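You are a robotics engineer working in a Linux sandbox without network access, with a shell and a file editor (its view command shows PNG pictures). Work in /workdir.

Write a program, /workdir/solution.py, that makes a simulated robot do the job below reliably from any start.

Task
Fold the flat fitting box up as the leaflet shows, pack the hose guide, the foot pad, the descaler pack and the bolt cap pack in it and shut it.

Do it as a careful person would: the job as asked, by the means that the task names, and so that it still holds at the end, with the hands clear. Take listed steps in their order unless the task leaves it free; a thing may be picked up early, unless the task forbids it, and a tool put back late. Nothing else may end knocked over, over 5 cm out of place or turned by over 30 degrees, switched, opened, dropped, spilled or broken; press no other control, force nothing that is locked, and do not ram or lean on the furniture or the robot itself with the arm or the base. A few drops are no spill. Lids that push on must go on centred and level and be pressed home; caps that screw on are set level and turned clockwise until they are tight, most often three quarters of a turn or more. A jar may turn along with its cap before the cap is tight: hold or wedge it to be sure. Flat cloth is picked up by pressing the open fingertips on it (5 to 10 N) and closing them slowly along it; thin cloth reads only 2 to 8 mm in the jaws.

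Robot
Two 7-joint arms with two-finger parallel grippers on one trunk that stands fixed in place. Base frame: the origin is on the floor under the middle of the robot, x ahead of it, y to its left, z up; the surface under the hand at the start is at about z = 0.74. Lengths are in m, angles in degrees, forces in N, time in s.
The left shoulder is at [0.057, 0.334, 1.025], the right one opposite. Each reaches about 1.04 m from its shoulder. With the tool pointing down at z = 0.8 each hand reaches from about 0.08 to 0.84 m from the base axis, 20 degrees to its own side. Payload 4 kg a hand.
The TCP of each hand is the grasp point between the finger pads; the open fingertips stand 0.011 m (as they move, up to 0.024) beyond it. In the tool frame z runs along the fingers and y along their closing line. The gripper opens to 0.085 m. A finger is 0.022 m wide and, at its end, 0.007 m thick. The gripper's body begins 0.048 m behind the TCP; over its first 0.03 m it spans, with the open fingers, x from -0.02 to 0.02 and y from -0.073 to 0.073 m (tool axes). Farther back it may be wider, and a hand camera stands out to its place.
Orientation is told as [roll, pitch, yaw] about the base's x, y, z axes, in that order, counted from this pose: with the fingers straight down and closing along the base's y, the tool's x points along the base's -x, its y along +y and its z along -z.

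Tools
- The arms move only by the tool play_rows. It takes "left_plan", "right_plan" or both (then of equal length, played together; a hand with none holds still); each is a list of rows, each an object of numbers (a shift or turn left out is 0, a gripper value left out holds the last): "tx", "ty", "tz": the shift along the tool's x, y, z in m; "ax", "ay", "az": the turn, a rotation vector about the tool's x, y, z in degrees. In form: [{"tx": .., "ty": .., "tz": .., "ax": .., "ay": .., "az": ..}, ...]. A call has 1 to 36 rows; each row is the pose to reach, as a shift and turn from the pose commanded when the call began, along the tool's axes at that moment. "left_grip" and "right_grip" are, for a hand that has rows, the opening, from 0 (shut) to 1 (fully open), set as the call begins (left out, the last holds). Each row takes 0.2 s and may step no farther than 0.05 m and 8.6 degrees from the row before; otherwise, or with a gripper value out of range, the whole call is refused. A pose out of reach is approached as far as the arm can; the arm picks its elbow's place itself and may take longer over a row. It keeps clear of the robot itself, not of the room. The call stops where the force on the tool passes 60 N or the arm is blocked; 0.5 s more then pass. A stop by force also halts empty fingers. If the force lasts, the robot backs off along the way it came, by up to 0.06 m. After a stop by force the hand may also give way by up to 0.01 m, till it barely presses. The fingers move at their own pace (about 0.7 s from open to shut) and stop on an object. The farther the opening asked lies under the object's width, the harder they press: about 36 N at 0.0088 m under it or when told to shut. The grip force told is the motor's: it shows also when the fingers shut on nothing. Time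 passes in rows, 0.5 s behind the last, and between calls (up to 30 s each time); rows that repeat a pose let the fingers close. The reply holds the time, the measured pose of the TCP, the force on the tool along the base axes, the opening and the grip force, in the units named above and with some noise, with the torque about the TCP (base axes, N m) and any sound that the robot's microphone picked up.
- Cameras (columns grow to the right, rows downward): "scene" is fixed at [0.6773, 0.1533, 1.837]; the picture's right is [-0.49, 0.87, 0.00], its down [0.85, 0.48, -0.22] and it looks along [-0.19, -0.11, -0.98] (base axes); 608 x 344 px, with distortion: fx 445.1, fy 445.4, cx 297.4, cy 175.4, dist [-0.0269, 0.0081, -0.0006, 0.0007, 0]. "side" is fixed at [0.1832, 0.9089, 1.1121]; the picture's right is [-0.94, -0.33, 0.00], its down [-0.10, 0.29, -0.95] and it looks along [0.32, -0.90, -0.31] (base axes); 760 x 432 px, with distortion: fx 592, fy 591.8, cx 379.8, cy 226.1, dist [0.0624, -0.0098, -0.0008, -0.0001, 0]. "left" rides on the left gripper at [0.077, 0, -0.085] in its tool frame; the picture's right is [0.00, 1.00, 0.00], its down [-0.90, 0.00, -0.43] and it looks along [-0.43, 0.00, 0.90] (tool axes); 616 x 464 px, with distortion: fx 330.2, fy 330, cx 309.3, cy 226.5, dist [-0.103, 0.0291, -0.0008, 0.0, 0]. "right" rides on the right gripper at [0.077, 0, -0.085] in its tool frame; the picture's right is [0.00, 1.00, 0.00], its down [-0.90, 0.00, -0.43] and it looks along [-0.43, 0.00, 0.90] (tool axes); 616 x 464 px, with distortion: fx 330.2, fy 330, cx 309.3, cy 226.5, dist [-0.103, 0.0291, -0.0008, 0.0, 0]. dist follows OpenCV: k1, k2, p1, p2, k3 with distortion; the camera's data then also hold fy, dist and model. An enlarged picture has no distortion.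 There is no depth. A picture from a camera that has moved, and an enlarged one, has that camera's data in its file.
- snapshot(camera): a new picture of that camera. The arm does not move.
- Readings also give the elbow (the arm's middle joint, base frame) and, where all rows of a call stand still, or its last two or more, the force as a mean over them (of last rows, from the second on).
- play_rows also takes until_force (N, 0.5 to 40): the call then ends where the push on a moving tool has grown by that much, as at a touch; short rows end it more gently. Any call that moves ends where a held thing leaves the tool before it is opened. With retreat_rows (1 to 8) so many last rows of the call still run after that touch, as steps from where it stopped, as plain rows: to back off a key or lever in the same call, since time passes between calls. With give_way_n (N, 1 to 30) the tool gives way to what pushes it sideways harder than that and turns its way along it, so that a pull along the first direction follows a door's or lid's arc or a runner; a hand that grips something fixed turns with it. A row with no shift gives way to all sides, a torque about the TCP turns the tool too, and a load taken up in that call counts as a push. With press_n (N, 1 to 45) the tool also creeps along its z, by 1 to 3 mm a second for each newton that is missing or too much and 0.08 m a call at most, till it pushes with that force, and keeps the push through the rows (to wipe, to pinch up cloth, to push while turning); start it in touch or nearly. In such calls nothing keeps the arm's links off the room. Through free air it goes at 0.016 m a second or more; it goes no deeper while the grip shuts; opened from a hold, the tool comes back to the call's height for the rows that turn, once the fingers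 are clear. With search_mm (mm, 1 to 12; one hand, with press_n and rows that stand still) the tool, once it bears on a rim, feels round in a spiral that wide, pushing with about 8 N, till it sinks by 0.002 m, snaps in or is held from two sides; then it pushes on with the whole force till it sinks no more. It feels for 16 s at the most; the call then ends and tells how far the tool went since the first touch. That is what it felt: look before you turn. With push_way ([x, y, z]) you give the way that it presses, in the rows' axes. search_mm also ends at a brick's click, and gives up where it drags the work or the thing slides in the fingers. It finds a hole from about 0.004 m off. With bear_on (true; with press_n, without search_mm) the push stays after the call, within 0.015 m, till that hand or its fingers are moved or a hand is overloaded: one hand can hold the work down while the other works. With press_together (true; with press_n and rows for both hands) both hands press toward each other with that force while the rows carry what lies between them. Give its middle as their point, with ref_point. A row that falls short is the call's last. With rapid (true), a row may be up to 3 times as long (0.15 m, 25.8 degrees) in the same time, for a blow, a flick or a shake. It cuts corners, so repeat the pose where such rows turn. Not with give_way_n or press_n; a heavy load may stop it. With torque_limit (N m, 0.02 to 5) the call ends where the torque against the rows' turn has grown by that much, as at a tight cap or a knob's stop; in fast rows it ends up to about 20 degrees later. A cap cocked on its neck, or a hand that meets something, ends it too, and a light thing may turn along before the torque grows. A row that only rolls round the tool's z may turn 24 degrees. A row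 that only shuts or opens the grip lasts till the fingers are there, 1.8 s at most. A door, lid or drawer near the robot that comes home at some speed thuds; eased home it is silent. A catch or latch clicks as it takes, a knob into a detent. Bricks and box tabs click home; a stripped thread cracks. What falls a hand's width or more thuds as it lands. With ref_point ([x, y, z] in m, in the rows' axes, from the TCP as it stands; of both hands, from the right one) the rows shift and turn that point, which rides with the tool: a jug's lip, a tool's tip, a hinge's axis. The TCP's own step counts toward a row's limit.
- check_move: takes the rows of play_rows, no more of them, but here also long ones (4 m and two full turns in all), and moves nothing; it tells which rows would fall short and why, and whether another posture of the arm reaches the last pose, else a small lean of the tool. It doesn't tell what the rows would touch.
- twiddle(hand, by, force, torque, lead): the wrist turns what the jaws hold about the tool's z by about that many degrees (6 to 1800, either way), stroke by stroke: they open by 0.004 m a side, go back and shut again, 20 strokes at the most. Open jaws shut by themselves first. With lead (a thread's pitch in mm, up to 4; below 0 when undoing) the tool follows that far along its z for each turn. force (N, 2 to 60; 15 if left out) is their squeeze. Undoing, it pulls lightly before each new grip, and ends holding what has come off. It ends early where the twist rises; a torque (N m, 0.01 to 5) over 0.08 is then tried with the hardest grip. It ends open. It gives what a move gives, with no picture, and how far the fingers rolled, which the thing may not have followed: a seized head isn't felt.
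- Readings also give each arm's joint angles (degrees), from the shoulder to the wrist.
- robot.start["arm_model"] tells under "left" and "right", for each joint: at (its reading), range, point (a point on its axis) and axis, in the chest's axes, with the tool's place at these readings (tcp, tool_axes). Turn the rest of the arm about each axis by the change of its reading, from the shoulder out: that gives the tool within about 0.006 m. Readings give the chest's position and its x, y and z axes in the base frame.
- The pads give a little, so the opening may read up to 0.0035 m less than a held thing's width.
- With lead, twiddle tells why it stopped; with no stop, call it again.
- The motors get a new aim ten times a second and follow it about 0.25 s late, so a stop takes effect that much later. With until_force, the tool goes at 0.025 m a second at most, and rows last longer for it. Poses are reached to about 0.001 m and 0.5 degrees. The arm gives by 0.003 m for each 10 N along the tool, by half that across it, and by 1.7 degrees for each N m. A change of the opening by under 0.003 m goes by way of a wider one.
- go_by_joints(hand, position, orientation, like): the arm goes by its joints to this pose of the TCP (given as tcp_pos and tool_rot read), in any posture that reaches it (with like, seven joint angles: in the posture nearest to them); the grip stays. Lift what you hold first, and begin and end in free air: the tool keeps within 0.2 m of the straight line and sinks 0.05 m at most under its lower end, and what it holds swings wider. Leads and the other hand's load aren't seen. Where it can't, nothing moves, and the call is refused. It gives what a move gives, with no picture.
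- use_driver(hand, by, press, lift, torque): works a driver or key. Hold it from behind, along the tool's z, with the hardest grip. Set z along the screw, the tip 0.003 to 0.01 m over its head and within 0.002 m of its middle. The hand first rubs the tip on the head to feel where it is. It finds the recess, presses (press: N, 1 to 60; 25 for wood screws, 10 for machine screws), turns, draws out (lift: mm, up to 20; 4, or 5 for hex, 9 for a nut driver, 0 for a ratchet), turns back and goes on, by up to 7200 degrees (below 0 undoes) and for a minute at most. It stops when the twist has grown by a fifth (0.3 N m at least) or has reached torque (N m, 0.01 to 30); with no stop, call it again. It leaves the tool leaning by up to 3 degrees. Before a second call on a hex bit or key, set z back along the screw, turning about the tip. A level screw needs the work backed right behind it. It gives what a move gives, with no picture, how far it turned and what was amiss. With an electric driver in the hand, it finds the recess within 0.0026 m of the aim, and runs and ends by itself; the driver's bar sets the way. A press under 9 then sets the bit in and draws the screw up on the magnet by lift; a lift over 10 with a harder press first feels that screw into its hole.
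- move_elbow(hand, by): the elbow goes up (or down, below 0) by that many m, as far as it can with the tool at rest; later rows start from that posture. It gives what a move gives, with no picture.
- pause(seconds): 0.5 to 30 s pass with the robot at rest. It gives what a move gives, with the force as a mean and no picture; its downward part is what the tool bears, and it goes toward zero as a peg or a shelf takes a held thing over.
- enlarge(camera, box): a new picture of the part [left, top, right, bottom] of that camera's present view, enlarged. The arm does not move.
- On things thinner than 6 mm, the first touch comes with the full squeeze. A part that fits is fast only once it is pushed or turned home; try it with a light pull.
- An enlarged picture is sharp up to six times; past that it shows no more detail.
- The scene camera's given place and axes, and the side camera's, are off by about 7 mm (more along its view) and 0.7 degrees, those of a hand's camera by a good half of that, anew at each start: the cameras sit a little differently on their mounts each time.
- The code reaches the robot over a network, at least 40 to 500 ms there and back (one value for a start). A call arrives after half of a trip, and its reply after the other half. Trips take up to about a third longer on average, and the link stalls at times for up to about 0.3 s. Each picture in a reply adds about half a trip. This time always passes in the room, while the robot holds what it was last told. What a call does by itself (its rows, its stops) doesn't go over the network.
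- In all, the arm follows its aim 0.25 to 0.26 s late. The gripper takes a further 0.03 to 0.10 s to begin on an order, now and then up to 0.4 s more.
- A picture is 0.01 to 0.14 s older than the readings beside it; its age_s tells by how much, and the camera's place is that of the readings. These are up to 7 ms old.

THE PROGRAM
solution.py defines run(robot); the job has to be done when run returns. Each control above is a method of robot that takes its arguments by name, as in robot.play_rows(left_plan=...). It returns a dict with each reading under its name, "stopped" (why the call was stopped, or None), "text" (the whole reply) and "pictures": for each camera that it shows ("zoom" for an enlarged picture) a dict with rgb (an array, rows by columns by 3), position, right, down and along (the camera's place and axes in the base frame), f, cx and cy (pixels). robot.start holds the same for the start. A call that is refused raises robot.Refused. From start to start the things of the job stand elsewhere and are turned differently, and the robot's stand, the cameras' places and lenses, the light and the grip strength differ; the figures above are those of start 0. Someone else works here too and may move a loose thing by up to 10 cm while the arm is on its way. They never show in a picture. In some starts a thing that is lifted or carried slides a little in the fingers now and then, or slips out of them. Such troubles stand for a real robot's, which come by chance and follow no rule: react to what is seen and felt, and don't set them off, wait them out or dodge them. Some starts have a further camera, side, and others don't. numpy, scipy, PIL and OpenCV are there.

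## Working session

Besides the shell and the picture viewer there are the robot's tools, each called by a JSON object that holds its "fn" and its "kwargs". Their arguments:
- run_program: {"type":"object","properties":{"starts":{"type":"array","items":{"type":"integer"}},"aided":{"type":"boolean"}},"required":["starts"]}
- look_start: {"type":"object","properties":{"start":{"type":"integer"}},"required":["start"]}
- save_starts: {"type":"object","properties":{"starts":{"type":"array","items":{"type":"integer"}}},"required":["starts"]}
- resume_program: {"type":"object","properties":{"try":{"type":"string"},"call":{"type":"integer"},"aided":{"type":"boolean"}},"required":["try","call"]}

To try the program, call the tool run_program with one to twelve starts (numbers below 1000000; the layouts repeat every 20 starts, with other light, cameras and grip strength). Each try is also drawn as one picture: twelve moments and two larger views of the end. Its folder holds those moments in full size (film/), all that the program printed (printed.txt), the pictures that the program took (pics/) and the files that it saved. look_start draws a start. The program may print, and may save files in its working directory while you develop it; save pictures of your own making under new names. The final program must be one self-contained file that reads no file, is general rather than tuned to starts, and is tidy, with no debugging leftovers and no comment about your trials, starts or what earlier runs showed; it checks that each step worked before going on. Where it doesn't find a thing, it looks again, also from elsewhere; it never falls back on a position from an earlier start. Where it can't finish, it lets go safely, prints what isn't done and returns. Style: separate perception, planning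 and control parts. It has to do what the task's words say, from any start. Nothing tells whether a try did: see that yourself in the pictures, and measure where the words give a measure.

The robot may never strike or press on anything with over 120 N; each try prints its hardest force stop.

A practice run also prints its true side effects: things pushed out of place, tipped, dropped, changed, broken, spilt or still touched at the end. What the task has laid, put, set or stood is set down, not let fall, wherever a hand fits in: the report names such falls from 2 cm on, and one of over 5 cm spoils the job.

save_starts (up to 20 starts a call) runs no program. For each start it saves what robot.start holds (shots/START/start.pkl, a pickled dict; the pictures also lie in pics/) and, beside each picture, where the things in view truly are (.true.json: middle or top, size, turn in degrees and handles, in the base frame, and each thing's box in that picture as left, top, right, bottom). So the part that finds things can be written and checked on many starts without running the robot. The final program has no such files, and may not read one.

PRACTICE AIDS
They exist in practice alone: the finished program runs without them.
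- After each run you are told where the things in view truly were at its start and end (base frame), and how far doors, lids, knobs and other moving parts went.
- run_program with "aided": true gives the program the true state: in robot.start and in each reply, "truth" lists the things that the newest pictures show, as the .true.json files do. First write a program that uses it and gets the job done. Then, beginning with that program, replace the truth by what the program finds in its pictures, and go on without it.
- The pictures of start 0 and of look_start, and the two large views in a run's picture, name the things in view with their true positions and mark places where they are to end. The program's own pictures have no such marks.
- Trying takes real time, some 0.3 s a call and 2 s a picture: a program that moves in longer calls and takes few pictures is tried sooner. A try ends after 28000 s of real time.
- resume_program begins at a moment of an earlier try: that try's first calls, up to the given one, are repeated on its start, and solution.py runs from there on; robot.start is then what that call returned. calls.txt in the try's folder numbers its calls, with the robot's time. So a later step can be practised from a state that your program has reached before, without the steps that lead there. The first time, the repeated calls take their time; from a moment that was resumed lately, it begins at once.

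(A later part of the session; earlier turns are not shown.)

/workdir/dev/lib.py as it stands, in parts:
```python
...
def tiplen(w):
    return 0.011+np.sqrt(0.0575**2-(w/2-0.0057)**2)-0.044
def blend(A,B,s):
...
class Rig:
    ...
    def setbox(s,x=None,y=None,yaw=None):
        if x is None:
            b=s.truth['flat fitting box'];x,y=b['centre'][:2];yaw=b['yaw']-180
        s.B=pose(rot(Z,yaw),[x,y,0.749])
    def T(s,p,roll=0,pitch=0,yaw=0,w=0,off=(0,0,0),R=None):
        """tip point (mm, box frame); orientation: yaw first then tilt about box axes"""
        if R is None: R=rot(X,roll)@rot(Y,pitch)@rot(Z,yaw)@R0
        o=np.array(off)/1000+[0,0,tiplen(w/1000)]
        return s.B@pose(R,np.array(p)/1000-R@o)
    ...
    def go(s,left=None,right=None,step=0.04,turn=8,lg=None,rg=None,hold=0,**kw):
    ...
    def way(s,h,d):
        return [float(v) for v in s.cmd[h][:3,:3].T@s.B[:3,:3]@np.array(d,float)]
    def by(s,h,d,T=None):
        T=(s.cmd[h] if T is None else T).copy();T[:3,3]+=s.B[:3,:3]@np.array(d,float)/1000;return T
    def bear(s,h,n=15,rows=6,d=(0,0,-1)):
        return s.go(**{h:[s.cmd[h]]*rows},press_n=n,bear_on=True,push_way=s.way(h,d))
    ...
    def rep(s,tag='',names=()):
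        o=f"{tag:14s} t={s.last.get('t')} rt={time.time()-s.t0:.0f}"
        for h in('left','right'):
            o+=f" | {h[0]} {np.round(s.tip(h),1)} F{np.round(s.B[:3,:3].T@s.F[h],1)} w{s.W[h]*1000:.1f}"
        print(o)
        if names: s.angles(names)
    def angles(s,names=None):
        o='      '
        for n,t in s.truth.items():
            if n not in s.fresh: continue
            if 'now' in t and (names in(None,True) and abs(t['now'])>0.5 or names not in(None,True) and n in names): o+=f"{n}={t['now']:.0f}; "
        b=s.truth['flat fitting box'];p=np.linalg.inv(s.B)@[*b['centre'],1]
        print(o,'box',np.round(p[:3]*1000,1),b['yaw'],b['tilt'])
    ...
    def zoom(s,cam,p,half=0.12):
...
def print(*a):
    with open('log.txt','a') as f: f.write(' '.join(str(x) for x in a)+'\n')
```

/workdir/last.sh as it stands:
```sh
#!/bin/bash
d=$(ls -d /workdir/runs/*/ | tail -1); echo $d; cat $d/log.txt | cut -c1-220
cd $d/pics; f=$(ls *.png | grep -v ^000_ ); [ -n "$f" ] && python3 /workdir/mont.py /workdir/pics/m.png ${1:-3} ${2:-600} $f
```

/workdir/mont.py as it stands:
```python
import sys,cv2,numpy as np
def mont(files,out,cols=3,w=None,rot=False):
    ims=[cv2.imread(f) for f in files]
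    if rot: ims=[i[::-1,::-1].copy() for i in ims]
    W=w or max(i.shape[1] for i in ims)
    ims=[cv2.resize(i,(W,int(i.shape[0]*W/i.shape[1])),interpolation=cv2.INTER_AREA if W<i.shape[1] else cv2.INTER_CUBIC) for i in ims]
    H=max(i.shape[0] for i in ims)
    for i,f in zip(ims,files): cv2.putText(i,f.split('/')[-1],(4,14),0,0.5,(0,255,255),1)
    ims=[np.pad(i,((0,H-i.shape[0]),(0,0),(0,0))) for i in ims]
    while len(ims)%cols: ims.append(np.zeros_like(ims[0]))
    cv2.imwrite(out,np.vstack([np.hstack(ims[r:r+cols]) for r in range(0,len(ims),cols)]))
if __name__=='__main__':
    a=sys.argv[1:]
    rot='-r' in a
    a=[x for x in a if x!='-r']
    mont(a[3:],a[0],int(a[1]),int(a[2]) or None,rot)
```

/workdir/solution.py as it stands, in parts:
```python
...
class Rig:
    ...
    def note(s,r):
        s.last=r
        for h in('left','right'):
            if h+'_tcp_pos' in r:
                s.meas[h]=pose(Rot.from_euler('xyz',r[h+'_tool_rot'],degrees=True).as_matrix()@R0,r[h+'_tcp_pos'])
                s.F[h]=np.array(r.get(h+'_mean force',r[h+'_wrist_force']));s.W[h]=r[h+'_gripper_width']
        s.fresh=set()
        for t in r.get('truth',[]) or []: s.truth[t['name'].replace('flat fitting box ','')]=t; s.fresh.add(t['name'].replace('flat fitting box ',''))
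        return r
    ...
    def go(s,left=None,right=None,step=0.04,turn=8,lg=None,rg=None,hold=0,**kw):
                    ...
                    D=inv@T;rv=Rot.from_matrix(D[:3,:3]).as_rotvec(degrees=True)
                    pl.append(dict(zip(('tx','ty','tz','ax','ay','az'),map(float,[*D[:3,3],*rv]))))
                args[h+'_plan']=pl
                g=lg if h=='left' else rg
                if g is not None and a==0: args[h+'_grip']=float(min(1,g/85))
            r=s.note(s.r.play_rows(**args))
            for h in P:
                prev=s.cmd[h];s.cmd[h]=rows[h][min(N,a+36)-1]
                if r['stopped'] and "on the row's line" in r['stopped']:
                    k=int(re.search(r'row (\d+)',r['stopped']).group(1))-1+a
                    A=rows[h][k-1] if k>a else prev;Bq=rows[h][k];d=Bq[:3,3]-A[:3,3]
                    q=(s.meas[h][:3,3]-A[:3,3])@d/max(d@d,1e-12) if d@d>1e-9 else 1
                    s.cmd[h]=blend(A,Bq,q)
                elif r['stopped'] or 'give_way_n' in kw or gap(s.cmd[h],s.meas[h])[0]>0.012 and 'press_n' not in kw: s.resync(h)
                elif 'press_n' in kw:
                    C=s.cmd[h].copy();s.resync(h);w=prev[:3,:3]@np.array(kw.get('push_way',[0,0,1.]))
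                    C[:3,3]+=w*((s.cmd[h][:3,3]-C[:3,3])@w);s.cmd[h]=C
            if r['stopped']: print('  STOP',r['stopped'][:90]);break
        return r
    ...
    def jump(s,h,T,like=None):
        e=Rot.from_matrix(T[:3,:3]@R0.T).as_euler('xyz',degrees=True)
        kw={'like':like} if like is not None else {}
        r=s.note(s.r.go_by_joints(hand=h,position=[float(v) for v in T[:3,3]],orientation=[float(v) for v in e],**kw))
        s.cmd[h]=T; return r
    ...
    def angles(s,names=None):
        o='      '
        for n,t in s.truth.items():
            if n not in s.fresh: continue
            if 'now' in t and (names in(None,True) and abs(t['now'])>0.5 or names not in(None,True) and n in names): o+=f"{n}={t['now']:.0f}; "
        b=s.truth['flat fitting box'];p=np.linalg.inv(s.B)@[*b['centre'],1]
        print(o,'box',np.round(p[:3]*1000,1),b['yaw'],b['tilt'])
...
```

{"fn": "run_program", "kwargs": {"starts": [0], "aided": true}}

```text
start 0: the program ran to its end; ended at 93 s after 64 calls; force stops 0; side effects: fitbox is still touched; picture: runs/008_start0/film.png
truly, at the start (base frame, m): flat fitting box middle [0.544, 0.112, 0.75], turned -177.0 degrees; hose guide middle [0.635, 0.36, 0.757], turned -113.0 degrees; flat fitting box inside top [0.544, 0.11, 0.752], turned -177.0 degrees; foot pad middle [0.516, 0.437, 0.757], turned 99.0 degrees; descaler pack middle [0.615, -0.373, 0.757], turned -59.0 degrees; bolt cap pack middle [0.46, -0.355, 0.757], turned 102.0 degrees; flat fitting box inner wall middle [0.535, 0.279, 0.75], turned to -0.0 degrees (shut 90.0, open 0.0); flat fitting box wall top middle [0.537, 0.25, 0.75], turned to -0.0 degrees (shut 90.0, open 0.0); flat fitting box right front ear middle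 [0.423, 0.213, 0.75], turned to -0.0 degrees (shut 90.0, open 0.0); flat fitting box front wall middle [0.538, 0.22, 0.75], turned to -0.0 degrees (shut 90.0, open 0.0); flat fitting box right side middle [0.428, 0.106, 0.75], turned to -0.0 degrees (shut 90.0, open 0.0); flat fitting box left front ear middle [0.654, 0.225, 0.75], turned to -0.0 degrees (shut 90.0, open 0.0); flat fitting box right lid wing middle [0.45, -0.108, 0.75], turned to 0.0 degrees (shut 90.0, open 0.0); flat fitting box left side middle [0.659, 0.118, 0.75], turned to -0.0 degrees (shut 90.0, open 0.0); flat fitting box lid flap middle [0.56, -0.197, 0.75], turned to 0.0 degrees (shut 90.0, open 0.0); flat fitting box lid middle [0.555, -0.099, 0.75], turned to 0.0 degrees (shut 90.0, open 0.0)
truly, at the end (base frame, m): flat fitting box middle [0.547, 0.109, 0.75], turned -177.0 degrees; hose guide middle [0.635, 0.36, 0.757], turned -113.0 degrees; flat fitting box inside top [0.547, 0.108, 0.752], turned -177.0 degrees; foot pad middle [0.516, 0.437, 0.757], turned 99.0 degrees; descaler pack middle [0.616, -0.373, 0.757], turned -59.0 degrees; bolt cap pack middle [0.461, -0.355, 0.757], turned 102.0 degrees; flat fitting box lid middle [0.558, -0.102, 0.75], turned to -0.0 degrees (shut 90.0, open 0.0); flat fitting box front wall middle [0.541, 0.218, 0.75], turned to 0.1 degrees (shut 90.0, open 0.0); flat fitting box wall top middle [0.54, 0.247, 0.751], turned to -0.0 degrees (shut 90.0, open 0.0); flat fitting box lid flap middle [0.563, -0.2, 0.75], turned to 0.0 degrees (shut 90.0, open 0.0); flat fitting box right lid wing middle [0.453, -0.11, 0.75], turned to 0.0 degrees (shut 90.0, open 0.0); flat fitting box left lid wing middle [0.663, -0.099, 0.75], turned to 0.0 degrees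 (shut 90.0, open 0.0); flat fitting box inner wall middle [0.538, 0.277, 0.751], turned to -0.0 degrees (shut 90.0, open 0.0); flat fitting box back wall middle [0.553, 0.001, 0.75], turned to 0.0 degrees (shut 90.0, open 0.0); flat fitting box right side middle [0.431, 0.103, 0.75], turned to 0.0 degrees (shut 90.0, open 0.0); flat fitting box left side middle [0.662, 0.116, 0.75], turned to 0.0 degrees (shut 90.0, open 0.0)
truly, parts that move: flat fitting box inner wall turns from 90 (shut) to 0 (open) degrees: -0 at the start, -0 to -0 on the way, -0 at the end; flat fitting box wall top turns from 90 (shut) to 0 (open) degrees: -0 at the start, -0 to -0 on the way, -0 at the end; flat fitting box right front ear turns from 90 (shut) to 0 (open) degrees: -0 at the start, -0 to -0 on the way, 0 at the end; flat fitting box front wall turns from 90 (shut) to 0 (open) degrees: -0 at the start, -0 to 0.1 on the way, 0.1 at the end; flat fitting box right side turns from 90 (shut) to 0 (open) degrees: -0 at the start, -0 to -0 on the way, 0 at the end; flat fitting box left front ear turns from 90 (shut) to 0 (open) degrees: -0 at the start, -0 to -0 on the way, 0 at the end; flat fitting box right lid wing turns from 90 (shut) to 0 (open) degrees: 0 at the start, 0 to 0 on the way, 0 at the end; flat fitting box left side turns from 90 (shut) to 0 (open) degrees: -0 at the start, -0 to -0 on the way, 0 at the end
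```

```bash
/workdir/last.sh | sed 's/| l .* | r/| r/'
```

```text
/workdir/runs/008_start0/
bear           t=6.0 rt=4 | r [   0.7 -221.1   61.7] F[0.1 0.  0.2] w0.0
0,0,0: low -0.65 t=10.7 rt=8 | r [   0.4 -220.1    2.4] F[-0.3 -0.2  2.7] w0.0
slide          t=13.7 rt=11 | r [   0.9 -229.1    2.7] F[-0.2  2.6  3.4] w0.0
[-0.3, 2.6, 3.4]
0,-10,0: low -0.45 t=18.8 rt=15 | r [   0.2 -219.7    4.4] F[-1.4 -0.8  3.5] w0.0
0,-25,0: low -0.60 t=24.0 rt=21 | r [   1.1 -220.3    7.1] F[ 0.  -1.   3.4] w0.0
0,-45,0: low -0.71 t=31.5 rt=28 | r [   0.1 -219.2   10.1] F[-1.8  0.1  3. ] w0.0
10,0,0: low -1.32 t=38.2 rt=34 | r [   0.9 -219.     3. ] F[-0.5  0.4  3.2] w0.0
25,0,0: low -2.01 t=43.3 rt=39 | r [   1.  -219.5    3.9] F[-1.1 -0.4  2.9] w0.0
45,0,0: low -2.09 t=48.6 rt=45 | r [   2.1 -220.6    5.9] F[-0.2  0.   2.5] w0.0
60,0,0: low 2.96 t=53.7 rt=50 | r [   2.4 -220.7   12. ] F[-0.2 -0.1  3.9] w0.0
70,0,0: low 20.44 t=58.7 rt=55 | r [   1.8 -221.    30. ] F[-1.2  0.3  8.3] w0.0
30,-30,0: low -2.61 t=64.6 rt=61 | r [  -2.5 -221.7    8.8] F[-1.1 -0.   2.7] w0.0
0,0,85: low -1.02 t=71.2 rt=67 | r [  -1.1 -222.     4.6] F[-0.6 -0.2  3.7] w85.6
20,0,85: low -2.48 t=76.5 rt=72 | r [  -1.6 -223.4   19.8] F[-0.4 -1.   3. ] w85.7
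40,0,85: low -2.66 t=81.8 rt=77 | r [  -1.4 -224.4   34.1] F[-0.3 -1.4  3.1] w85.6
0,0,50: low -0.77 t=87.5 rt=82 | r [  -1.9 -221.7    3.8] F[-0.6  0.1  3.5] w50.5
0,0,20: low -0.69 t=92.3 rt=87 | r [  -2.6 -221.7    3.2] F[-0.7 -0.3  3.4] w20.4
```

```bash
cd /workdir; sed -i 's/return 0.011+np.sqrt/return 0.0103+np.sqrt/' dev/lib.py; cat > dev/e1.py <<'EOF'
def run(robot):
    g=Rig(robot);g.setbox()
    W=85
    def F(u,z,a,v=-40): return g.T([u,v,z],pitch=-a,yaw=-90,w=W,off=(0,-W/2,0))
    r=g.go(left=g.T([45,50,60],roll=-30),right=F(-150,60,12),lg=0,rg=W)
    r=g.go(left=g.T([45,50,9],roll=-30),right=F(-146,6,12),step=0.02,hold=2);g.rep('near')
    g.bear('left',25);g.rep('bear')
    g.go(right=[g.cmd['right']]*6,press_n=2,push_way=g.way('right',[0,0,-1]));g.rep('down')
    g.go(right=[g.cmd['right']]*10,press_n=5,push_way=g.way('right',[1,0,0]));g.rep('edge')
    g.zoom('side',[-100,0,20],0.15)
    last=0
    for a in (10,20,30,40):
        A=np.radians(a)
        d=53*np.array([np.cos(last)-np.cos(A),0,np.sin(A)-np.sin(last)]);last=A
        g.go(right=g.by('right',d),step=0.003,hold=2,press_n=6,push_way=g.way('right',[1,0,0]));g.rep(f'a{a}')
        g.zoom('side',[-100,0,20],0.15);g.angles()
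    def back():
        g.go(right=g.by('right',[-30,0,0]));g.rep('back');g.zoom('side',[-100,0,20],0.15);g.angles()
    back()
EOF
cat dev/lib.py dev/e1.py > solution.py
```

```text
(no output)
```

{"fn": "run_program", "kwargs": {"starts": [0], "aided": true}}

```text
start 0: the program ran to its end; ended at 20 s after 16 calls; force stops 0; side effects: fitbox is still touched; picture: runs/009_start0/film.png
truly, at the start (base frame, m): flat fitting box middle [0.544, 0.112, 0.75], turned -177.0 degrees; hose guide middle [0.635, 0.36, 0.757], turned -113.0 degrees; flat fitting box inside top [0.544, 0.11, 0.752], turned -177.0 degrees; foot pad middle [0.516, 0.437, 0.757], turned 99.0 degrees; descaler pack middle [0.615, -0.373, 0.757], turned -59.0 degrees; bolt cap pack middle [0.46, -0.355, 0.757], turned 102.0 degrees; flat fitting box inner wall middle [0.535, 0.279, 0.75], turned to -0.0 degrees (shut 90.0, open 0.0); flat fitting box wall top middle [0.537, 0.25, 0.75], turned to -0.0 degrees (shut 90.0, open 0.0); flat fitting box right front ear middle [0.423, 0.213, 0.75], turned to -0.0 degrees (shut 90.0, open 0.0); flat fitting box front wall middle [0.538, 0.22, 0.75], turned to -0.0 degrees (shut 90.0, open 0.0); flat fitting box right side middle [0.428, 0.106, 0.75], turned to -0.0 degrees (shut 90.0, open 0.0); flat fitting box left front ear middle [0.654, 0.225, 0.75], turned to -0.0 degrees (shut 90.0, open 0.0); flat fitting box right lid wing middle [0.45, -0.108, 0.75], turned to 0.0 degrees (shut 90.0, open 0.0); flat fitting box left side middle [0.659, 0.118, 0.75], turned to -0.0 degrees (shut 90.0, open 0.0); flat fitting box lid flap middle [0.56, -0.197, 0.75], turned to 0.0 degrees (shut 90.0, open 0.0); flat fitting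 box lid middle [0.555, -0.099, 0.75], turned to 0.0 degrees (shut 90.0, open 0.0)
truly, at the end (base frame, m): flat fitting box middle [0.547, 0.111, 0.75], turned -176.0 degrees; hose guide middle [0.635, 0.36, 0.757], turned -113.0 degrees; flat fitting box inside top [0.547, 0.109, 0.752], turned -176.0 degrees; foot pad middle [0.516, 0.437, 0.757], turned 99.0 degrees; descaler pack middle [0.615, -0.373, 0.757], turned -59.0 degrees; bolt cap pack middle [0.46, -0.355, 0.757], turned 102.0 degrees; flat fitting box front wall middle [0.54, 0.219, 0.75], turned to 0.0 degrees (shut 90.0, open 0.0); flat fitting box right side middle [0.431, 0.103, 0.75], turned to -0.0 degrees (shut 90.0, open 0.0); flat fitting box left front ear middle [0.655, 0.225, 0.75], turned to 0.0 degrees (shut 90.0, open 0.0); flat fitting box wall top middle [0.538, 0.248, 0.751], turned to -0.0 degrees (shut 90.0, open 0.0); flat fitting box right back ear middle [0.438, -0.004, 0.75], turned to 0.0 degrees (shut 90.0, open 0.0); flat fitting box left side middle [0.662, 0.118, 0.75], turned to 0.0 degrees (shut 90.0, open 0.0); flat fitting box inner wall middle [0.536, 0.278, 0.751], turned to -0.0 degrees (shut 90.0, open 0.0); flat fitting box back wall middle [0.553, 0.002, 0.75], turned to 0.0 degrees (shut 90.0, open 0.0); fitting box kit board middle [0.637, 0.048, 0.744], turned -87.0 degrees; flat fitting box right front ear middle [0.425, 0.211, 0.75], turned to 0.0 degrees (shut 90.0, open 0.0)
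truly, parts that move: flat fitting box inner wall turns from 90 (shut) to 0 (open) degrees: -0 at the start, -0 to -0 on the way, -0 at the end; flat fitting box wall top turns from 90 (shut) to 0 (open) degrees: -0 at the start, -0 to -0 on the way, -0 at the end; flat fitting box right front ear turns from 90 (shut) to 0 (open) degrees: -0 at the start, -0 to -0 on the way, 0 at the end; flat fitting box front wall turns from 90 (shut) to 0 (open) degrees: -0 at the start, -0 to -0 on the way, 0 at the end; flat fitting box right side turns from 90 (shut) to 0 (open) degrees: -0 at the start, -0 to 7.5 on the way, -0 at the end; flat fitting box left front ear turns from 90 (shut) to 0 (open) degrees: -0 at the start, -0 to -0 on the way, 0 at the end; flat fitting box right lid wing turns from 90 (shut) to 0 (open) degrees: 0 at the start, 0 to 0 on the way, 0 at the end; flat fitting box left side turns from 90 (shut) to 0 (open) degrees: -0 at the start, -0 to -0 on the way, 0 at the end
```

```bash
/workdir/last.sh
```

```text
/workdir/runs/009_start0/
near           t=4.4 rt=2 | l [44.6 49.4  9. ] F[ 0.  -0.4 -0.5] w0.0 | r [-106.1  -39.6   14.9] F[ 0.3 -0.  -0.4] w85.1
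bear           t=6.2 rt=4 | l [45.1 49.4  3.9] F[-4.1  3.7 17.4] w0.0 | r [-106.4  -39.6   15.4] F[ 0.1 -0.  -0.2] w85.1
down           t=8.0 rt=6 | l [45.2 49.3  4. ] F[-5.9  4.8 24.9] w0.0 | r [-105.8  -39.3   10.4] F[ 0.1 -0.3  0. ] w85.1
edge           t=10.6 rt=8 | l [45.9 49.   3.7] F[-5.2  4.2 24.6] w0.0 | r [-98.5 -39.5  10. ] F[-3.1 -0.5  0.9] w85.1
a10            t=12.5 rt=11 | l [46.7 48.9  3.9] F[-3.8  3.6 23.9] w0.0 | r [-96.6 -40.9  16.9] F[-5.2 -1.7 -1.4] w85.1
      right side=8;  box [ 1.9 -1.1  1. ] -177.0 0
a20            t=14.4 rt=13 | l [47.2 48.8  3.9] F[-2.9  2.6 23.4] w0.0 | r [-87.4 -39.2  28.2] F[-0.   0.1  0.2] w85.1
       box [ 2.9 -1.2  1. ] -176.0 0
a30            t=16.4 rt=16 | l [47.2 48.6  3.9] F[-2.7  2.9 23.8] w0.0 | r [-67.4 -39.7  36.1] F[-0.1  0.1  0.1] w85.1
       box [ 2.9 -1.2  1. ] -176.0 0
a40            t=18.3 rt=18 | l [47.3 48.6  3.8] F[-2.5  2.7 23.8] w0.0 | r [-47.  -39.3  44.1] F[ 0.1 -0.3 -0.2] w85.1
       box [ 2.9 -1.2  1. ] -176.0 0
back           t=20.0 rt=21 | l [47.2 48.5  3.8] F[-2.8  1.4 23.2] w0.0 | r [-76.  -39.2  45.3] F[ 0.2 -0.1 -0.2] w85.1
       box [ 2.9 -1.2  1. ] -176.0 0
```

View /workdir/pics/m.png

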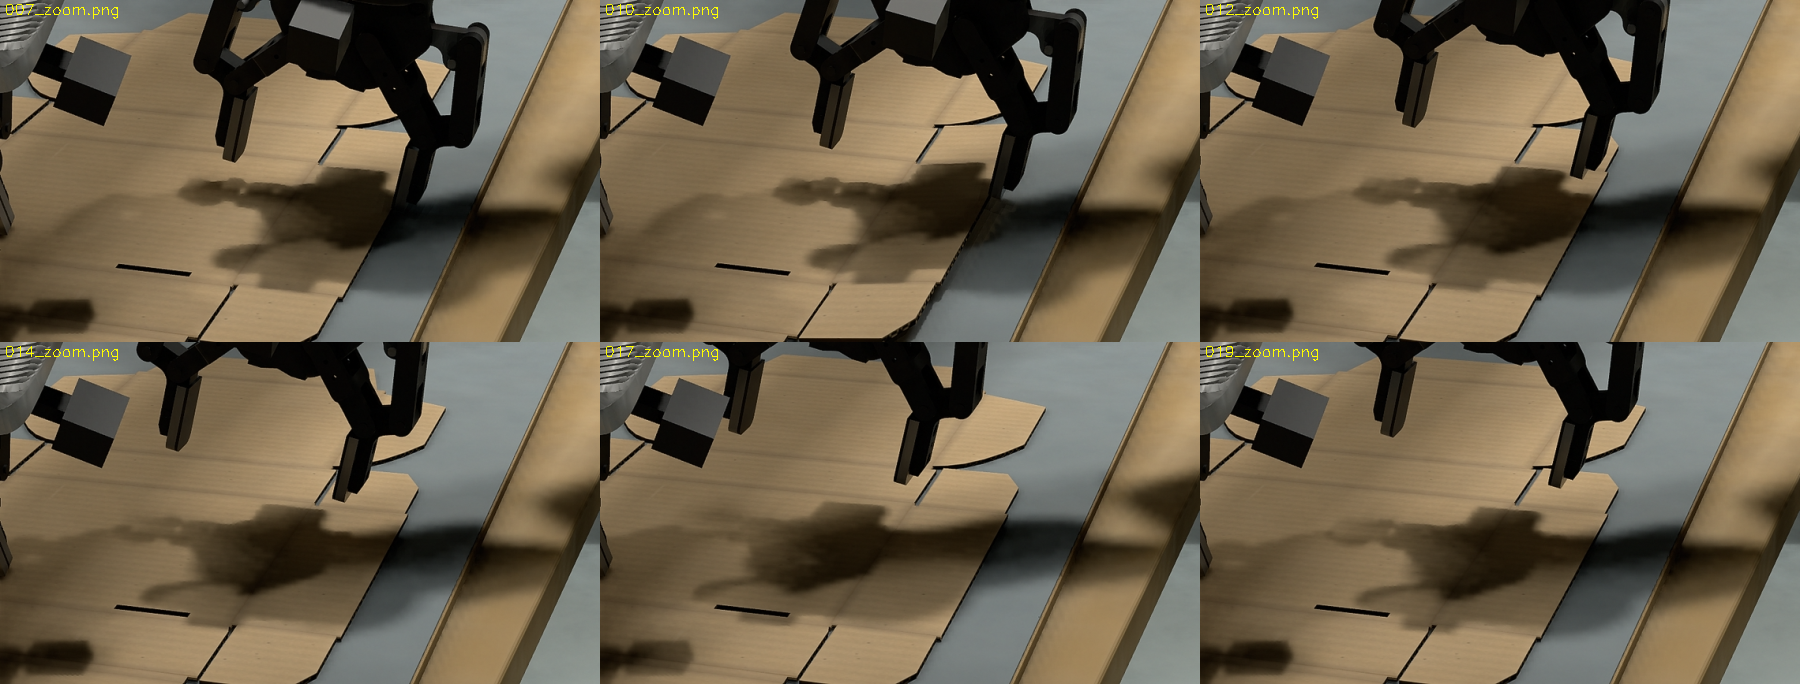

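```bash
cd /workdir; cat > dev/e1.py <<'EOF'
def run(robot):
    g=Rig(robot);g.setbox()
    W=85
    def F(u,z,a,v=-40): return g.T([u,v,z],pitch=-a,yaw=-90,w=W,off=(0,-W/2,0))
    def corner(): 
        T=np.linalg.inv(g.B)@g.meas['right'];return (T@[0,-W/2000,tiplen(W/1000),1])[:3]*1000
    def look(): g.zoom('side',[-100,0,20],0.15);g.angles()
    r=g.go(left=g.T([45,50,60],roll=-30),right=F(-150,60,5),lg=0,rg=W)
    r=g.go(left=g.T([45,50,9],roll=-30),right=F(-146,6,5),step=0.02,hold=2);g.rep('near')
    g.bear('left',40);g.rep('bear')
    for N,n in((12,4),(18,4),(18,2)):
        g.go(right=F(-148,3,5),step=0.02)
        g.go(right=[g.cmd['right']]*8,press_n=3,push_way=g.way('right',[0,0,-1]));g.rep('down');print(corner())
        g.go(right=[g.cmd['right']]*10,press_n=N,push_way=g.way('right',[1,0,0]));g.rep('edge');print(corner())
        g.go(right=[g.by('right',53*np.array([1-np.cos(A),0,np.sin(A)])+[A*1.5,0,0]) for A in np.radians(np.linspace(0,40,n+1)[1:])]);g.rep('40');print(corner())
        look()
        g.go(right=g.by('right',[-30,0,0]));look()
        if g.truth['right side']['now']>3: break
        g.setbox()
    for A in (60,90,110,130,150):
        g.setbox()
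        # fingertip follows the outer face at radius 40
        a0=max(g.truth['right side']['now'],0)
        def P(a,r=42):
            a=np.radians(a);return F(-89-r*np.cos(a)-1.5*np.sin(a),1.5+r*np.sin(a)-1.5*np.cos(a),45)
        if A==60: g.go(right=F(-165,40,45))
        g.go(right=[F(-160,6,45)]);g.go(right=[P(a) for a in np.arange(max(a0-5,8),A+1,4)]+[P(A)],hold=3);g.rep(f'fold{A}');look()
        g.go(right=[P(a,50) for a in np.arange(A,max(a0-5,20),-10)]+[F(-160,20,45)]);look()
EOF
cat dev/lib.py dev/e1.py > solution.py
```

```text
(no output)
```

{"fn": "run_program", "kwargs": {"starts": [0], "aided": true}}

```text
start 0: the program ran to its end; ended at 60 s after 36 calls; force stops 0; side effects: fitbox is still touched; picture: runs/010_start0/film.png
truly, at the start (base frame, m): flat fitting box middle [0.544, 0.112, 0.75], turned -177.0 degrees; hose guide middle [0.635, 0.36, 0.757], turned -113.0 degrees; flat fitting box inside top [0.544, 0.11, 0.752], turned -177.0 degrees; foot pad middle [0.516, 0.437, 0.757], turned 99.0 degrees; descaler pack middle [0.615, -0.373, 0.757], turned -59.0 degrees; bolt cap pack middle [0.46, -0.355, 0.757], turned 102.0 degrees; flat fitting box inner wall middle [0.535, 0.279, 0.75], turned to -0.0 degrees (shut 90.0, open 0.0); flat fitting box wall top middle [0.537, 0.25, 0.75], turned to -0.0 degrees (shut 90.0, open 0.0); flat fitting box right front ear middle [0.423, 0.213, 0.75], turned to -0.0 degrees (shut 90.0, open 0.0); flat fitting box front wall middle [0.538, 0.22, 0.75], turned to -0.0 degrees (shut 90.0, open 0.0); flat fitting box right side middle [0.428, 0.106, 0.75], turned to -0.0 degrees (shut 90.0, open 0.0); flat fitting box left front ear middle [0.654, 0.225, 0.75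], turned to -0.0 degrees (shut 90.0, open 0.0); flat fitting box right lid wing middle [0.45, -0.108, 0.75], turned to 0.0 degrees (shut 90.0, open 0.0); flat fitting box left side middle [0.659, 0.118, 0.75], turned to -0.0 degrees (shut 90.0, open 0.0); flat fitting box lid flap middle [0.56, -0.197, 0.75], turned to 0.0 degrees (shut 90.0, open 0.0); flat fitting box lid middle [0.555, -0.099, 0.75], turned to 0.0 degrees (shut 90.0, open 0.0)
truly, at the end (base frame, m): flat fitting box middle [0.551, 0.109, 0.75], turned -176.0 degrees; hose guide middle [0.635, 0.36, 0.757], turned -113.0 degrees; flat fitting box inside top [0.551, 0.108, 0.752], turned -176.0 degrees; foot pad middle [0.516, 0.437, 0.757], turned 99.0 degrees; descaler pack middle [0.616, -0.373, 0.757], turned -59.0 degrees; bolt cap pack middle [0.46, -0.355, 0.757], turned 102.0 degrees; flat fitting box right side middle [0.459, 0.102, 0.777], turned to 81.5 degrees (shut 90.0, open 0.0); flat fitting box front wall middle [0.543, 0.217, 0.751], turned to 0.1 degrees (shut 90.0, open 0.0); flat fitting box right back ear middle [0.461, -0.005, 0.776], turned to -10.3 degrees (shut 90.0, open 0.0); flat fitting box left front ear middle [0.658, 0.225, 0.751], turned to 0.1 degrees (shut 90.0, open 0.0); flat fitting box wall top middle [0.541, 0.247, 0.751], turned to -0.0 degrees (shut 90.0, open 0.0); flat fitting box left side middle [0.667, 0.118, 0.75], turned to 0.1 degrees (shut 90.0, open 0.0); flat fitting box inner wall middle [0.539, 0.277, 0.751], turned to -0.0 degrees (shut 90.0, open 0.0); fitting box kit board middle [0.638, 0.048, 0.744], turned -87.0 degrees; flat fitting box right front ear middle [0.445, 0.209, 0.776], turned to -10.3 degrees (shut 90.0, open 0.0);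 flat fitting box back wall middle [0.559, 0.001, 0.75], turned to 0.0 degrees (shut 90.0, open 0.0)
truly, parts that move: flat fitting box inner wall turns from 90 (shut) to 0 (open) degrees: -0 at the start, -0 to -0 on the way, -0 at the end; flat fitting box wall top turns from 90 (shut) to 0 (open) degrees: -0 at the start, -0 to -0 on the way, -0 at the end; flat fitting box right front ear turns from 90 (shut) to 0 (open) degrees: -0 at the start, -27.9 to -0 on the way, -10.3 at the end; flat fitting box front wall turns from 90 (shut) to 0 (open) degrees: -0 at the start, -0 to 0.1 on the way, 0.1 at the end; flat fitting box right side turns from 90 (shut) to 0 (open) degrees: -0 at the start, -0 to 147 on the way, 81.5 at the end; flat fitting box left front ear turns from 90 (shut) to 0 (open) degrees: -0 at the start, -0 to 0.1 on the way, 0.1 at the end; flat fitting box right lid wing turns from 90 (shut) to 0 (open) degrees: 0 at the start, 0 to 0 on the way, 0 at the end; flat fitting box left side turns from 90 (shut) to 0 (open) degrees: -0 at the start, -0 to 0.1 on the way, 0.1 at the end
```

```bash
/workdir/last.sh 4 450
```

```text
/workdir/runs/010_start0/
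near           t=4.4 rt=2 | l [44.7 48.8  8.6] F[-0.1 -0.2 -0.4] w0.0 | r [-104.9  -39.    10. ] F[ 0.3  0.  -0.6] w85.1
bear           t=6.2 rt=4 | l [44.9 49.   3.5] F[-7.6  4.8 25.1] w0.0 | r [-105.4  -39.1   10.4] F[ 0. -0. -0.] w85.1
down           t=9.9 rt=7 | l [45.3 48.7  3.5] F[-10.7   6.5  39.3] w0.0 | r [-106.3  -39.3    4.4] F[ 0.3 -0.5  1.6] w85.5
[-148.65510578  -39.48787602    0.52653052]
edge           t=12.5 rt=10 | l [46.4 48.6  3.6] F[-8.7  5.9 38.4] w0.0 | r [-97.3 -39.3   3.7] F[-8.7 -1.9  5.9] w85.5
[-139.69632867  -39.70863828    0.62492691]
40             t=13.9 rt=12 | l [48.7 48.1  3.6] F[-5.   5.2 38.3] w0.0 | r [-83.7 -41.6  35. ] F[-8.9 -3.8  2.5] w85.5
[-126.02698761  -42.16679351   31.70713974]
      right side=36;  box [ 3.9 -1.2  1. ] -176.0 0
      right side=12;  box [ 3.9 -1.2  1. ] -176.0 0
fold60         t=23.2 rt=22 | l [46.4 48.3  3.7] F[-3.8  4.3 38.5] w0.0 | r [-75.5 -40.2  63.8] F[-2.9 -2.4 -4.5] w85.3
      right side=62;  box [ 0.9 -1.1  1. ] -176.0 0
      right side=30;  box [ 0.9 -1.1  1. ] -176.0 0
fold90         t=30.6 rt=31 | l [45.9 49.   3.7] F[-2.   2.4 38. ] w0.0 | r [-55.6 -39.9  71.8] F[-3.7  0.3 -2.5] w85.3
      right side=94;  box [ 1.  -0.1  1. ] -176.0 0
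      right side=48;  box [ 1.  -0.1  1. ] -176.0 0
fold110        t=38.9 rt=41 | l [45.4 48.8  3.6] F[-2.2  2.6 39.2] w0.0 | r [-40.8 -39.5  70.1] F[-4.1  0.5 -0.8] w85.3
      right side=116;  box [ 0. -0.  1.] -176.0 0
      right side=60;  box [ 0. -0.  1.] -176.0 0
fold130        t=47.7 rt=52 | l [45.7 48.7  3.6] F[-1.6  2.3 39.2] w0.0 | r [-27.7 -39.   63.8] F[-4.8 -0.8  1.6] w85.3
      right front ear=-2; right side=135; right back ear=-2;  box [ 1.  -0.1  1. ] -176.0 0
      right front ear=-1; right side=72; right back ear=-1;  box [ 0.9 -1.1  1. ] -176.0 0
fold150        t=57.3 rt=63 | l [45.  49.6  3.6] F[-0.4  1.6 38.7] w0.0 | r [-24.2 -39.5  53.4] F[-14.   -3.5   6.9] w86.8
      right front ear=-28; right side=147; right back ear=-28;  box [0. 0. 1.] -176.0 0
      right front ear=-10; right side=82; right back ear=-10;  box [0. 0. 1.] -176.0 0
```

View /workdir/pics/m.png

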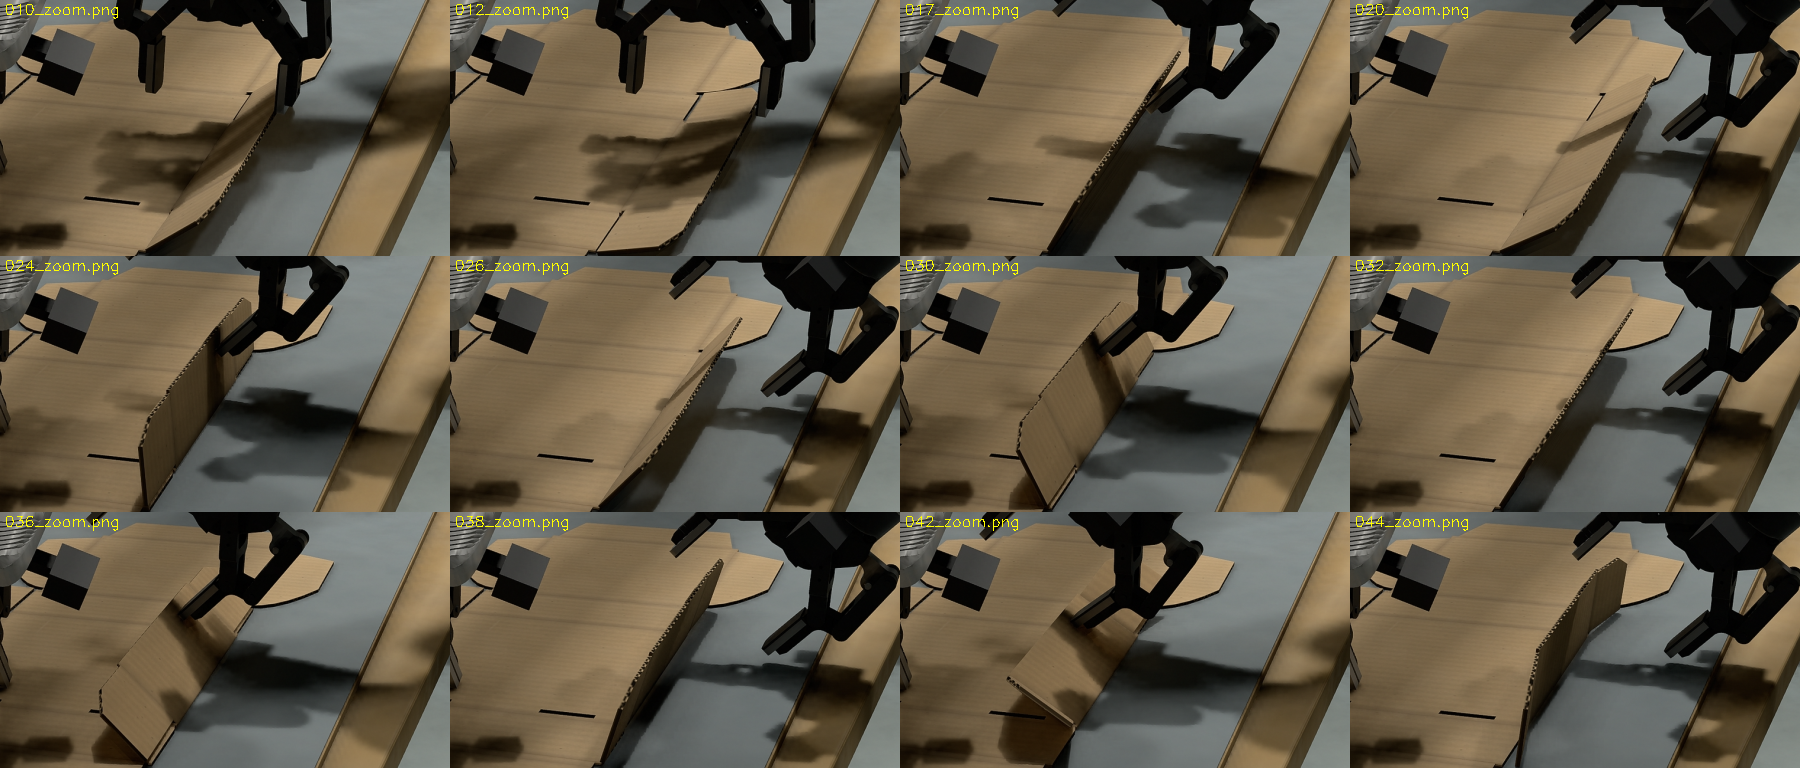

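```bash
cd /workdir; cat > dev/lib.py <<'EOF'
import numpy as np, time, re, cv2
from scipy.spatial.transform import Rotation as Rot
np.set_printoptions(suppress=True,linewidth=200)
def print(*a):
    with open('log.txt','a') as f: f.write(' '.join(str(x) for x in a)+'\n')
R0=np.diag([-1.,1,-1])
X,Y,Z=np.eye(3)
def vec(*a): return np.array(a,float)
def sin(d): return np.sin(np.radians(d))
def cos(d): return np.cos(np.radians(d))
def turn(v): return Rot.from_rotvec(np.array(v,float),degrees=True).as_matrix()
def frame(R,p):
    T=np.eye(4);T[:3,:3]=R;T[:3,3]=p;return T
def at(T,p): return np.asarray(p,float)@T[:3,:3].T+T[:3,3]
def tiplen(w): return 10.3+np.sqrt(57.5**2-(w/2-5.7)**2)-44
def tip(w=0,side=0,x=0): return vec(x,side*w/2,tiplen(w))
class Aim:
    def __init__(s,p,yaw,lean=(0,0,0),pt=None):
        s.p=np.array(p,float);s.yaw=float(yaw);s.lean=np.array([*lean[:2],0.]);s.pt=tip() if pt is None else np.array(pt,float)
    @property
    def R(s): return turn(np.cross(Z,s.lean))@turn(Z*s.yaw)@R0
    @property
    def T(s): R=s.R;return frame(R,s.p-R@s.pt)
    def about(s,pt): return Aim(at(s.T,pt),s.yaw,s.lean,pt)
    def plus(s,d): return Aim(s.p+d,s.yaw,s.lean,s.pt)
    def toward(s,o,k):
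        a=s.about(o.pt);return Aim(a.p+(o.p-a.p)*k,a.yaw+(o.yaw-a.yaw)*k,a.lean+(o.lean-a.lean)*k,o.pt)
    @staticmethod
    def of(T,near,pt):
        up=-T[:3,2];h=np.hypot(*up[:2]);lean=vec(up[0],up[1],0)/max(h,1e-9)*np.degrees(np.arctan2(h,up[2]))
        M=turn(np.cross(Z,lean)).T@T[:3,:3]@R0;yaw=np.degrees(np.arctan2(M[1,0],M[0,0]))
        return Aim(at(T,pt),near+(yaw-near+180)%360-180,lean,pt)
def gap(A,B):
    return np.linalg.norm(A[:3,3]-B[:3,3]),np.degrees(Rot.from_matrix(A[:3,:3].T@B[:3,:3]).magnitude())
class Place:
    def __init__(s,p,yaw): s.p=np.array(p,float);s.yaw=yaw;s.R=turn(Z*yaw)
    def aim(s,p,yaw,lean=(0,0,0),pt=None): return Aim(s.p+s.R@p,s.yaw+yaw,s.R@[*lean[:2],0],pt)
    def local(s,p): return (p-s.p)@s.R
    def world(s,p): return s.p+np.asarray(p,float)@s.R.T
L,R='left','right'
class Rig:
    def __init__(s,robot,yaws=None):
        s.r=robot;s.meas={};s.F={};s.W={};s.J={};s.truth={};s.fresh=set();s.note(robot.start)
        s.cmd={h:Aim.of(s.meas[h],(yaws or {}).get(h,0),tip()) for h in(L,R)};s.t0=time.time();s.cams=dict(robot.start.get('pictures',{}))
        for h in (L,R): s.resync(h)
    def note(s,r):
        if 'left_tcp_pos' in r:
            s.last=r
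            for h in(L,R):
                s.meas[h]=frame(Rot.from_euler('xyz',r[h+'_tool_rot'],degrees=True).as_matrix()@R0,np.array(r[h+'_tcp_pos'])*1000)
                s.F[h]=np.array(r.get(h+'_mean force',r[h+'_wrist_force']));s.W[h]=r[h+'_gripper_width']*1000;s.J[h]=r[h+'_joint angles']
            for l in r['text'].split('\n'):
                if not re.match(r'(left|right)[_ ]|t:|chest|stopped',l): print('   >>',l[:200])
        if r.get('truth'):
            s.fresh=set()
            for t in r['truth']: n=t['name'].replace('flat fitting box ','');s.truth[n]=t;s.fresh.add(n)
        return r
    def setbox(s,look=True):
        if look: s.zoom('scene',[0,0,0],300) if 'scene' in s.cams and hasattr(s,'box') else s.snap('scene')
        b=s.truth['flat fitting box'];s.box=Place([b['centre'][0]*1000,b['centre'][1]*1000,749],(b['yaw']+360)%360-180)
        return s.box
    def point(s,h,pt=None): return s.box.local(at(s.meas[h],s.cmd[h].pt if pt is None else pt))
    def unloaded(s,h):
        T=s.meas[h].copy();f=T[:3,:3].T@s.F[h]
        if np.linalg.norm(f)>2: T[:3,3]-=T[:3,:3]@(f*[0.15,0.15,0.3])
        return T
    def resync(s,h): s.cmd[h]=Aim.of(s.unloaded(h),s.cmd[h].yaw,s.cmd[h].pt)
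    def go(s,P,step=40,swing=8,grip={},hold=0,way=None,**kw):
        P={h:(p if isinstance(p,list) else [p]) for h,p in P.items()}
        n=max(len(p) for p in P.values())
        for h in P: P[h]=[s.cmd[h]]+P[h]+[P[h][-1]]*(n-len(P[h]))
        rows={h:[] for h in P}
        for i in range(n):
            k=1
            while True:
                seg={h:[P[h][i].toward(P[h][i+1],j/k) for j in range(k+1)] for h in P}
                over=max(max(d/step,a/swing) for h in P for d,a in(gap(A.T,B.T) for A,B in zip(seg[h],seg[h][1:])))
                if abs(P[list(P)[0]][i].yaw-P[list(P)[0]][i+1].yaw)/k>90 or any(abs(P[h][i].yaw-P[h][i+1].yaw)/k>90 for h in P): k+=1;continue
                if over<=1.001: break
                k=max(k+1,int(k*over))
            for h in P: rows[h]+=seg[h][1:]
        for h in P: rows[h]+=[rows[h][-1]]*hold
        N=len(rows[h])
        for a in range(0,N,36):
            args=dict(kw)
            for h in P:
                inv=np.linalg.inv(s.cmd[h].T);pl=[]
                for A in rows[h][a:a+36]:
                    D=inv@A.T;rv=Rot.from_matrix(D[:3,:3]).as_rotvec(degrees=True)
                    pl.append(dict(zip(('tx','ty','tz','ax','ay','az'),map(float,[*D[:3,3]/1000,*rv]))))
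                args[h+'_plan']=pl
                if h in grip and a==0: args[h+'_grip']=float(min(1,grip[h]/85))
                if way is not None: args['push_way']=[float(v) for v in inv[:3,:3]@way]
            r=s.note(s.r.play_rows(**args))
            for h in P:
                prev=s.cmd[h];s.cmd[h]=rows[h][min(N,a+36)-1]
                m=re.search(r'row (\d+)',r['stopped'] or '')
                if m:
                    k=min(int(m.group(1))-1+a,N-1);s.cmd[h]=rows[h][k]
                if r['stopped'] and "on the row's line" in r['stopped']:
                    A=rows[h][k-1] if k>a else prev;B=rows[h][k];d=B.T[:3,3]-A.T[:3,3]
                    s.cmd[h]=A.toward(B,(s.meas[h][:3,3]-A.T[:3,3])@d/(d@d) if d@d>1e-3 else 1)
                elif r['stopped'] or 'give_way_n' in kw: s.resync(h)
                elif 'press_n' in kw: s.cmd[h]=s.cmd[h].plus(way*((s.unloaded(h)[:3,3]-s.cmd[h].T[:3,3])@way))
                elif gap(s.cmd[h].T,s.meas[h])[0]>12: print('  SHORT',h,gap(s.cmd[h].T,s.meas[h]),s.J[h]);s.resync(h)
            if r['stopped']: print('  STOP',r['stopped'][:150]);break
        return r
    def press(s,h,way,n,rows=8,**kw): return s.go({h:[s.cmd[h]]*rows},way=np.array(way,float),press_n=n,**kw)
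    def rep(s,tag=''):
        o=f"{tag:10s} t={s.last.get('t')}"
        for h in(L,R): o+=f" | {h[0]} {np.round(s.point(h),1)} F{np.round(s.F[h]@s.box.R,1)} w{s.W[h]:.0f} j7={s.J[h][6]:.0f}"
        print(o)
    def angles(s,tag=''):
        o='    '+tag+' '
        for n,t in s.truth.items():
            if n in s.fresh and abs(t.get('now',0))>0.7: o+=f"{n}={t['now']:.0f}; "
        b=s.truth['flat fitting box']
        print(o,'box',np.round(s.box.local(np.array(b['centre'])*1000),1),round((b['yaw']-s.box.yaw)%360-180,1),b['tilt'])
    def snap(s,cam='scene'):
        r=s.note(s.r.snapshot(camera=cam));s.cams[cam]=r['pictures'][cam]
        return r['pictures'][cam]
    def zoom(s,cam,p,half=120):
        if cam not in s.cams: s.snap(cam)
        c=s.cams[cam]
        d=s.box.world(p)/1000-c['position'];z=d@c['along']
        x=c['cx']+c['f']*(d@c['right'])/z;y=c['cy']+c['f']*(d@c['down'])/z;r=c['f']*half/1000/z
        H,W=c['rgb'].shape[:2]
        rr=s.note(s.r.enlarge(camera=cam,box=[int(max(0,x-r)),int(max(0,y-r*H/W)),int(min(W,x+r)),int(min(H,y+r*H/W))]))
        return rr['pictures']['zoom']
    def look(s,tag='',p=(0,0,30),half=170,cam='side'): s.zoom(cam,p,half);s.angles(tag)
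EOF
cat > dev/ops.py <<'EOF'
OPEN=85
def finger(yaw,out,w=OPEN):
    side=np.sign((turn(Z*yaw)@Y)@out);return tip(w,side)
def hold_down(g,h,p,yaw,lean,force=35,w=0,z0=75):
    b=g.box;A=lambda z:b.aim([*p,z],yaw,lean,tip(w))
    lift=11*sin(np.linalg.norm(lean))
    g.go({h:A(z0)},grip={h:w});g.go({h:A(9+lift)},step=25,hold=1)
    g.press(h,-Z,force,rows=8,bear_on=True);g.rep('hold')
def lift_edge(g,h,hinge,out,length,yaw,top=45,z0=75):
    b=g.box;pt=finger(yaw,out);hinge=vec(*hinge,0)
    A=lambda r,z,a:b.aim(hinge+out*r+Z*z,yaw,out*a,pt)
    g.go({h:A(length+6,z0,5)},grip={h:OPEN});g.go({h:A(length+6,4,5)},step=25,hold=1)
    g.press(h,-Z,3,rows=7);g.rep('down')
    g.press(h,-b.R@out,12,rows=10);g.rep('edge')
    edge=(g.point(h)-hinge)@out;c=g.cmd[h]
    g.go({h:[c.plus(b.R@(-out*(length*(1-cos(a))+1.5*np.radians(a))+Z*length*sin(a))) for a in np.linspace(0,top,5)[1:]]},step=50);g.rep('lifted')
    return edge-length
def fold_path(b,hinge,out,length,yaw,a0,a1,lean=15,lap=11,lean1=None,w=OPEN):
    pt=finger(yaw,out,w);hinge=vec(*hinge,1.5);P=[]
    for a in np.linspace(a0,a1,int(abs(a1-a0)/7)+2):
        al=lean if lean1 is None else np.interp(a,[75,130],[lean,lean1])
        e=out*cos(a)+Z*sin(a);n=out*sin(a)-Z*cos(a)
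        d=-out*sin(al)-Z*cos(al) if a+al<90 else -e
        P.append(b.aim(hinge+e*length+n*1.5+d*lap,yaw,out*al,pt))
    return P
def fold(g,h,hinge,out,length,yaw,to,dwell=0,lean1=25,z0=75):
    b=g.box
    sh=lift_edge(g,h,hinge,out,length,yaw,z0=z0);hinge=vec(*hinge)+out[:2]*(sh+1)
    pt=finger(yaw,out);A=lambda r,z,a:b.aim(vec(*hinge,0)+out*r+Z*z,yaw,out*a,pt)
    g.go({h:[A(length-4,45,8),A(length+4,30,12),A(length+4,4,15)]},step=15)
    P=fold_path(b,hinge,out,length,yaw,16,to,lean1=lean1)
    g.go({h:P},hold=2+dwell);g.rep('folded')
    return P
def unfold(g,h,P,n=7):
    g.go({h:P[::-1][1:n:2]+[Aim(P[-n].p*[1,1,0]+[0,0,749+75],P[-n].yaw,P[-n].lean,P[-n].pt)]})
def fold_ear(g,h,su,sv,yaw,to=135,lean=(0,0),side=75):
    b=g.box;z=27;piv=vec(su*(89+z/np.tan(np.radians(side))),sv*78,z)
    def A(a,r=42,dz=0):
        e=Y*sv*cos(a)-X*su*sin(a);n=X*su*cos(a)+Y*sv*sin(a)
        return b.aim(piv+e*r+n*11+Z*dz,yaw,lean)
    g.go({h:A(-25,dz=55)},grip={h:0});g.go({h:A(-25)},step=25)
    g.go({h:[A(a) for a in np.linspace(-15,to,14)]},hold=2);g.rep('ear');g.look('held')
    g.go({h:[A(to-25),A(to-50),A(to-60,dz=55)]})
EOF
cat > dev/e1.py <<'EOF'
def run(robot):
    g=Rig(robot);g.setbox(False);b=g.box
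    g.go({L:b.aim([0,50,120],0,Y*35),R:b.aim([-100,-40,120],-90)},grip={L:0})
    hold_down(g,L,(0,45),0,Y*35)
    P=fold(g,R,(-89,-35),-X,53,-90,130);g.look('held');unfold(g,R,P);g.look('free')
    P=fold(g,R,(89,-35),X,53,-90,130,dwell=28);g.look('held');unfold(g,R,P);g.look('free')
    g.setbox(False)
    fold_ear(g,R,1,-1,-90,lean=-Y*5);g.look('free')
    fold_ear(g,R,-1,-1,-90,lean=-Y*5);g.look('free')
EOF
cat > mk.sh <<'EOF'
#!/bin/bash
cd /workdir; cat dev/lib.py dev/ops.py dev/$1.py > solution.py; python3 -m py_compile solution.py
EOF
chmod +x mk.sh; ./mk.sh e1
```

```text
(no output)
```

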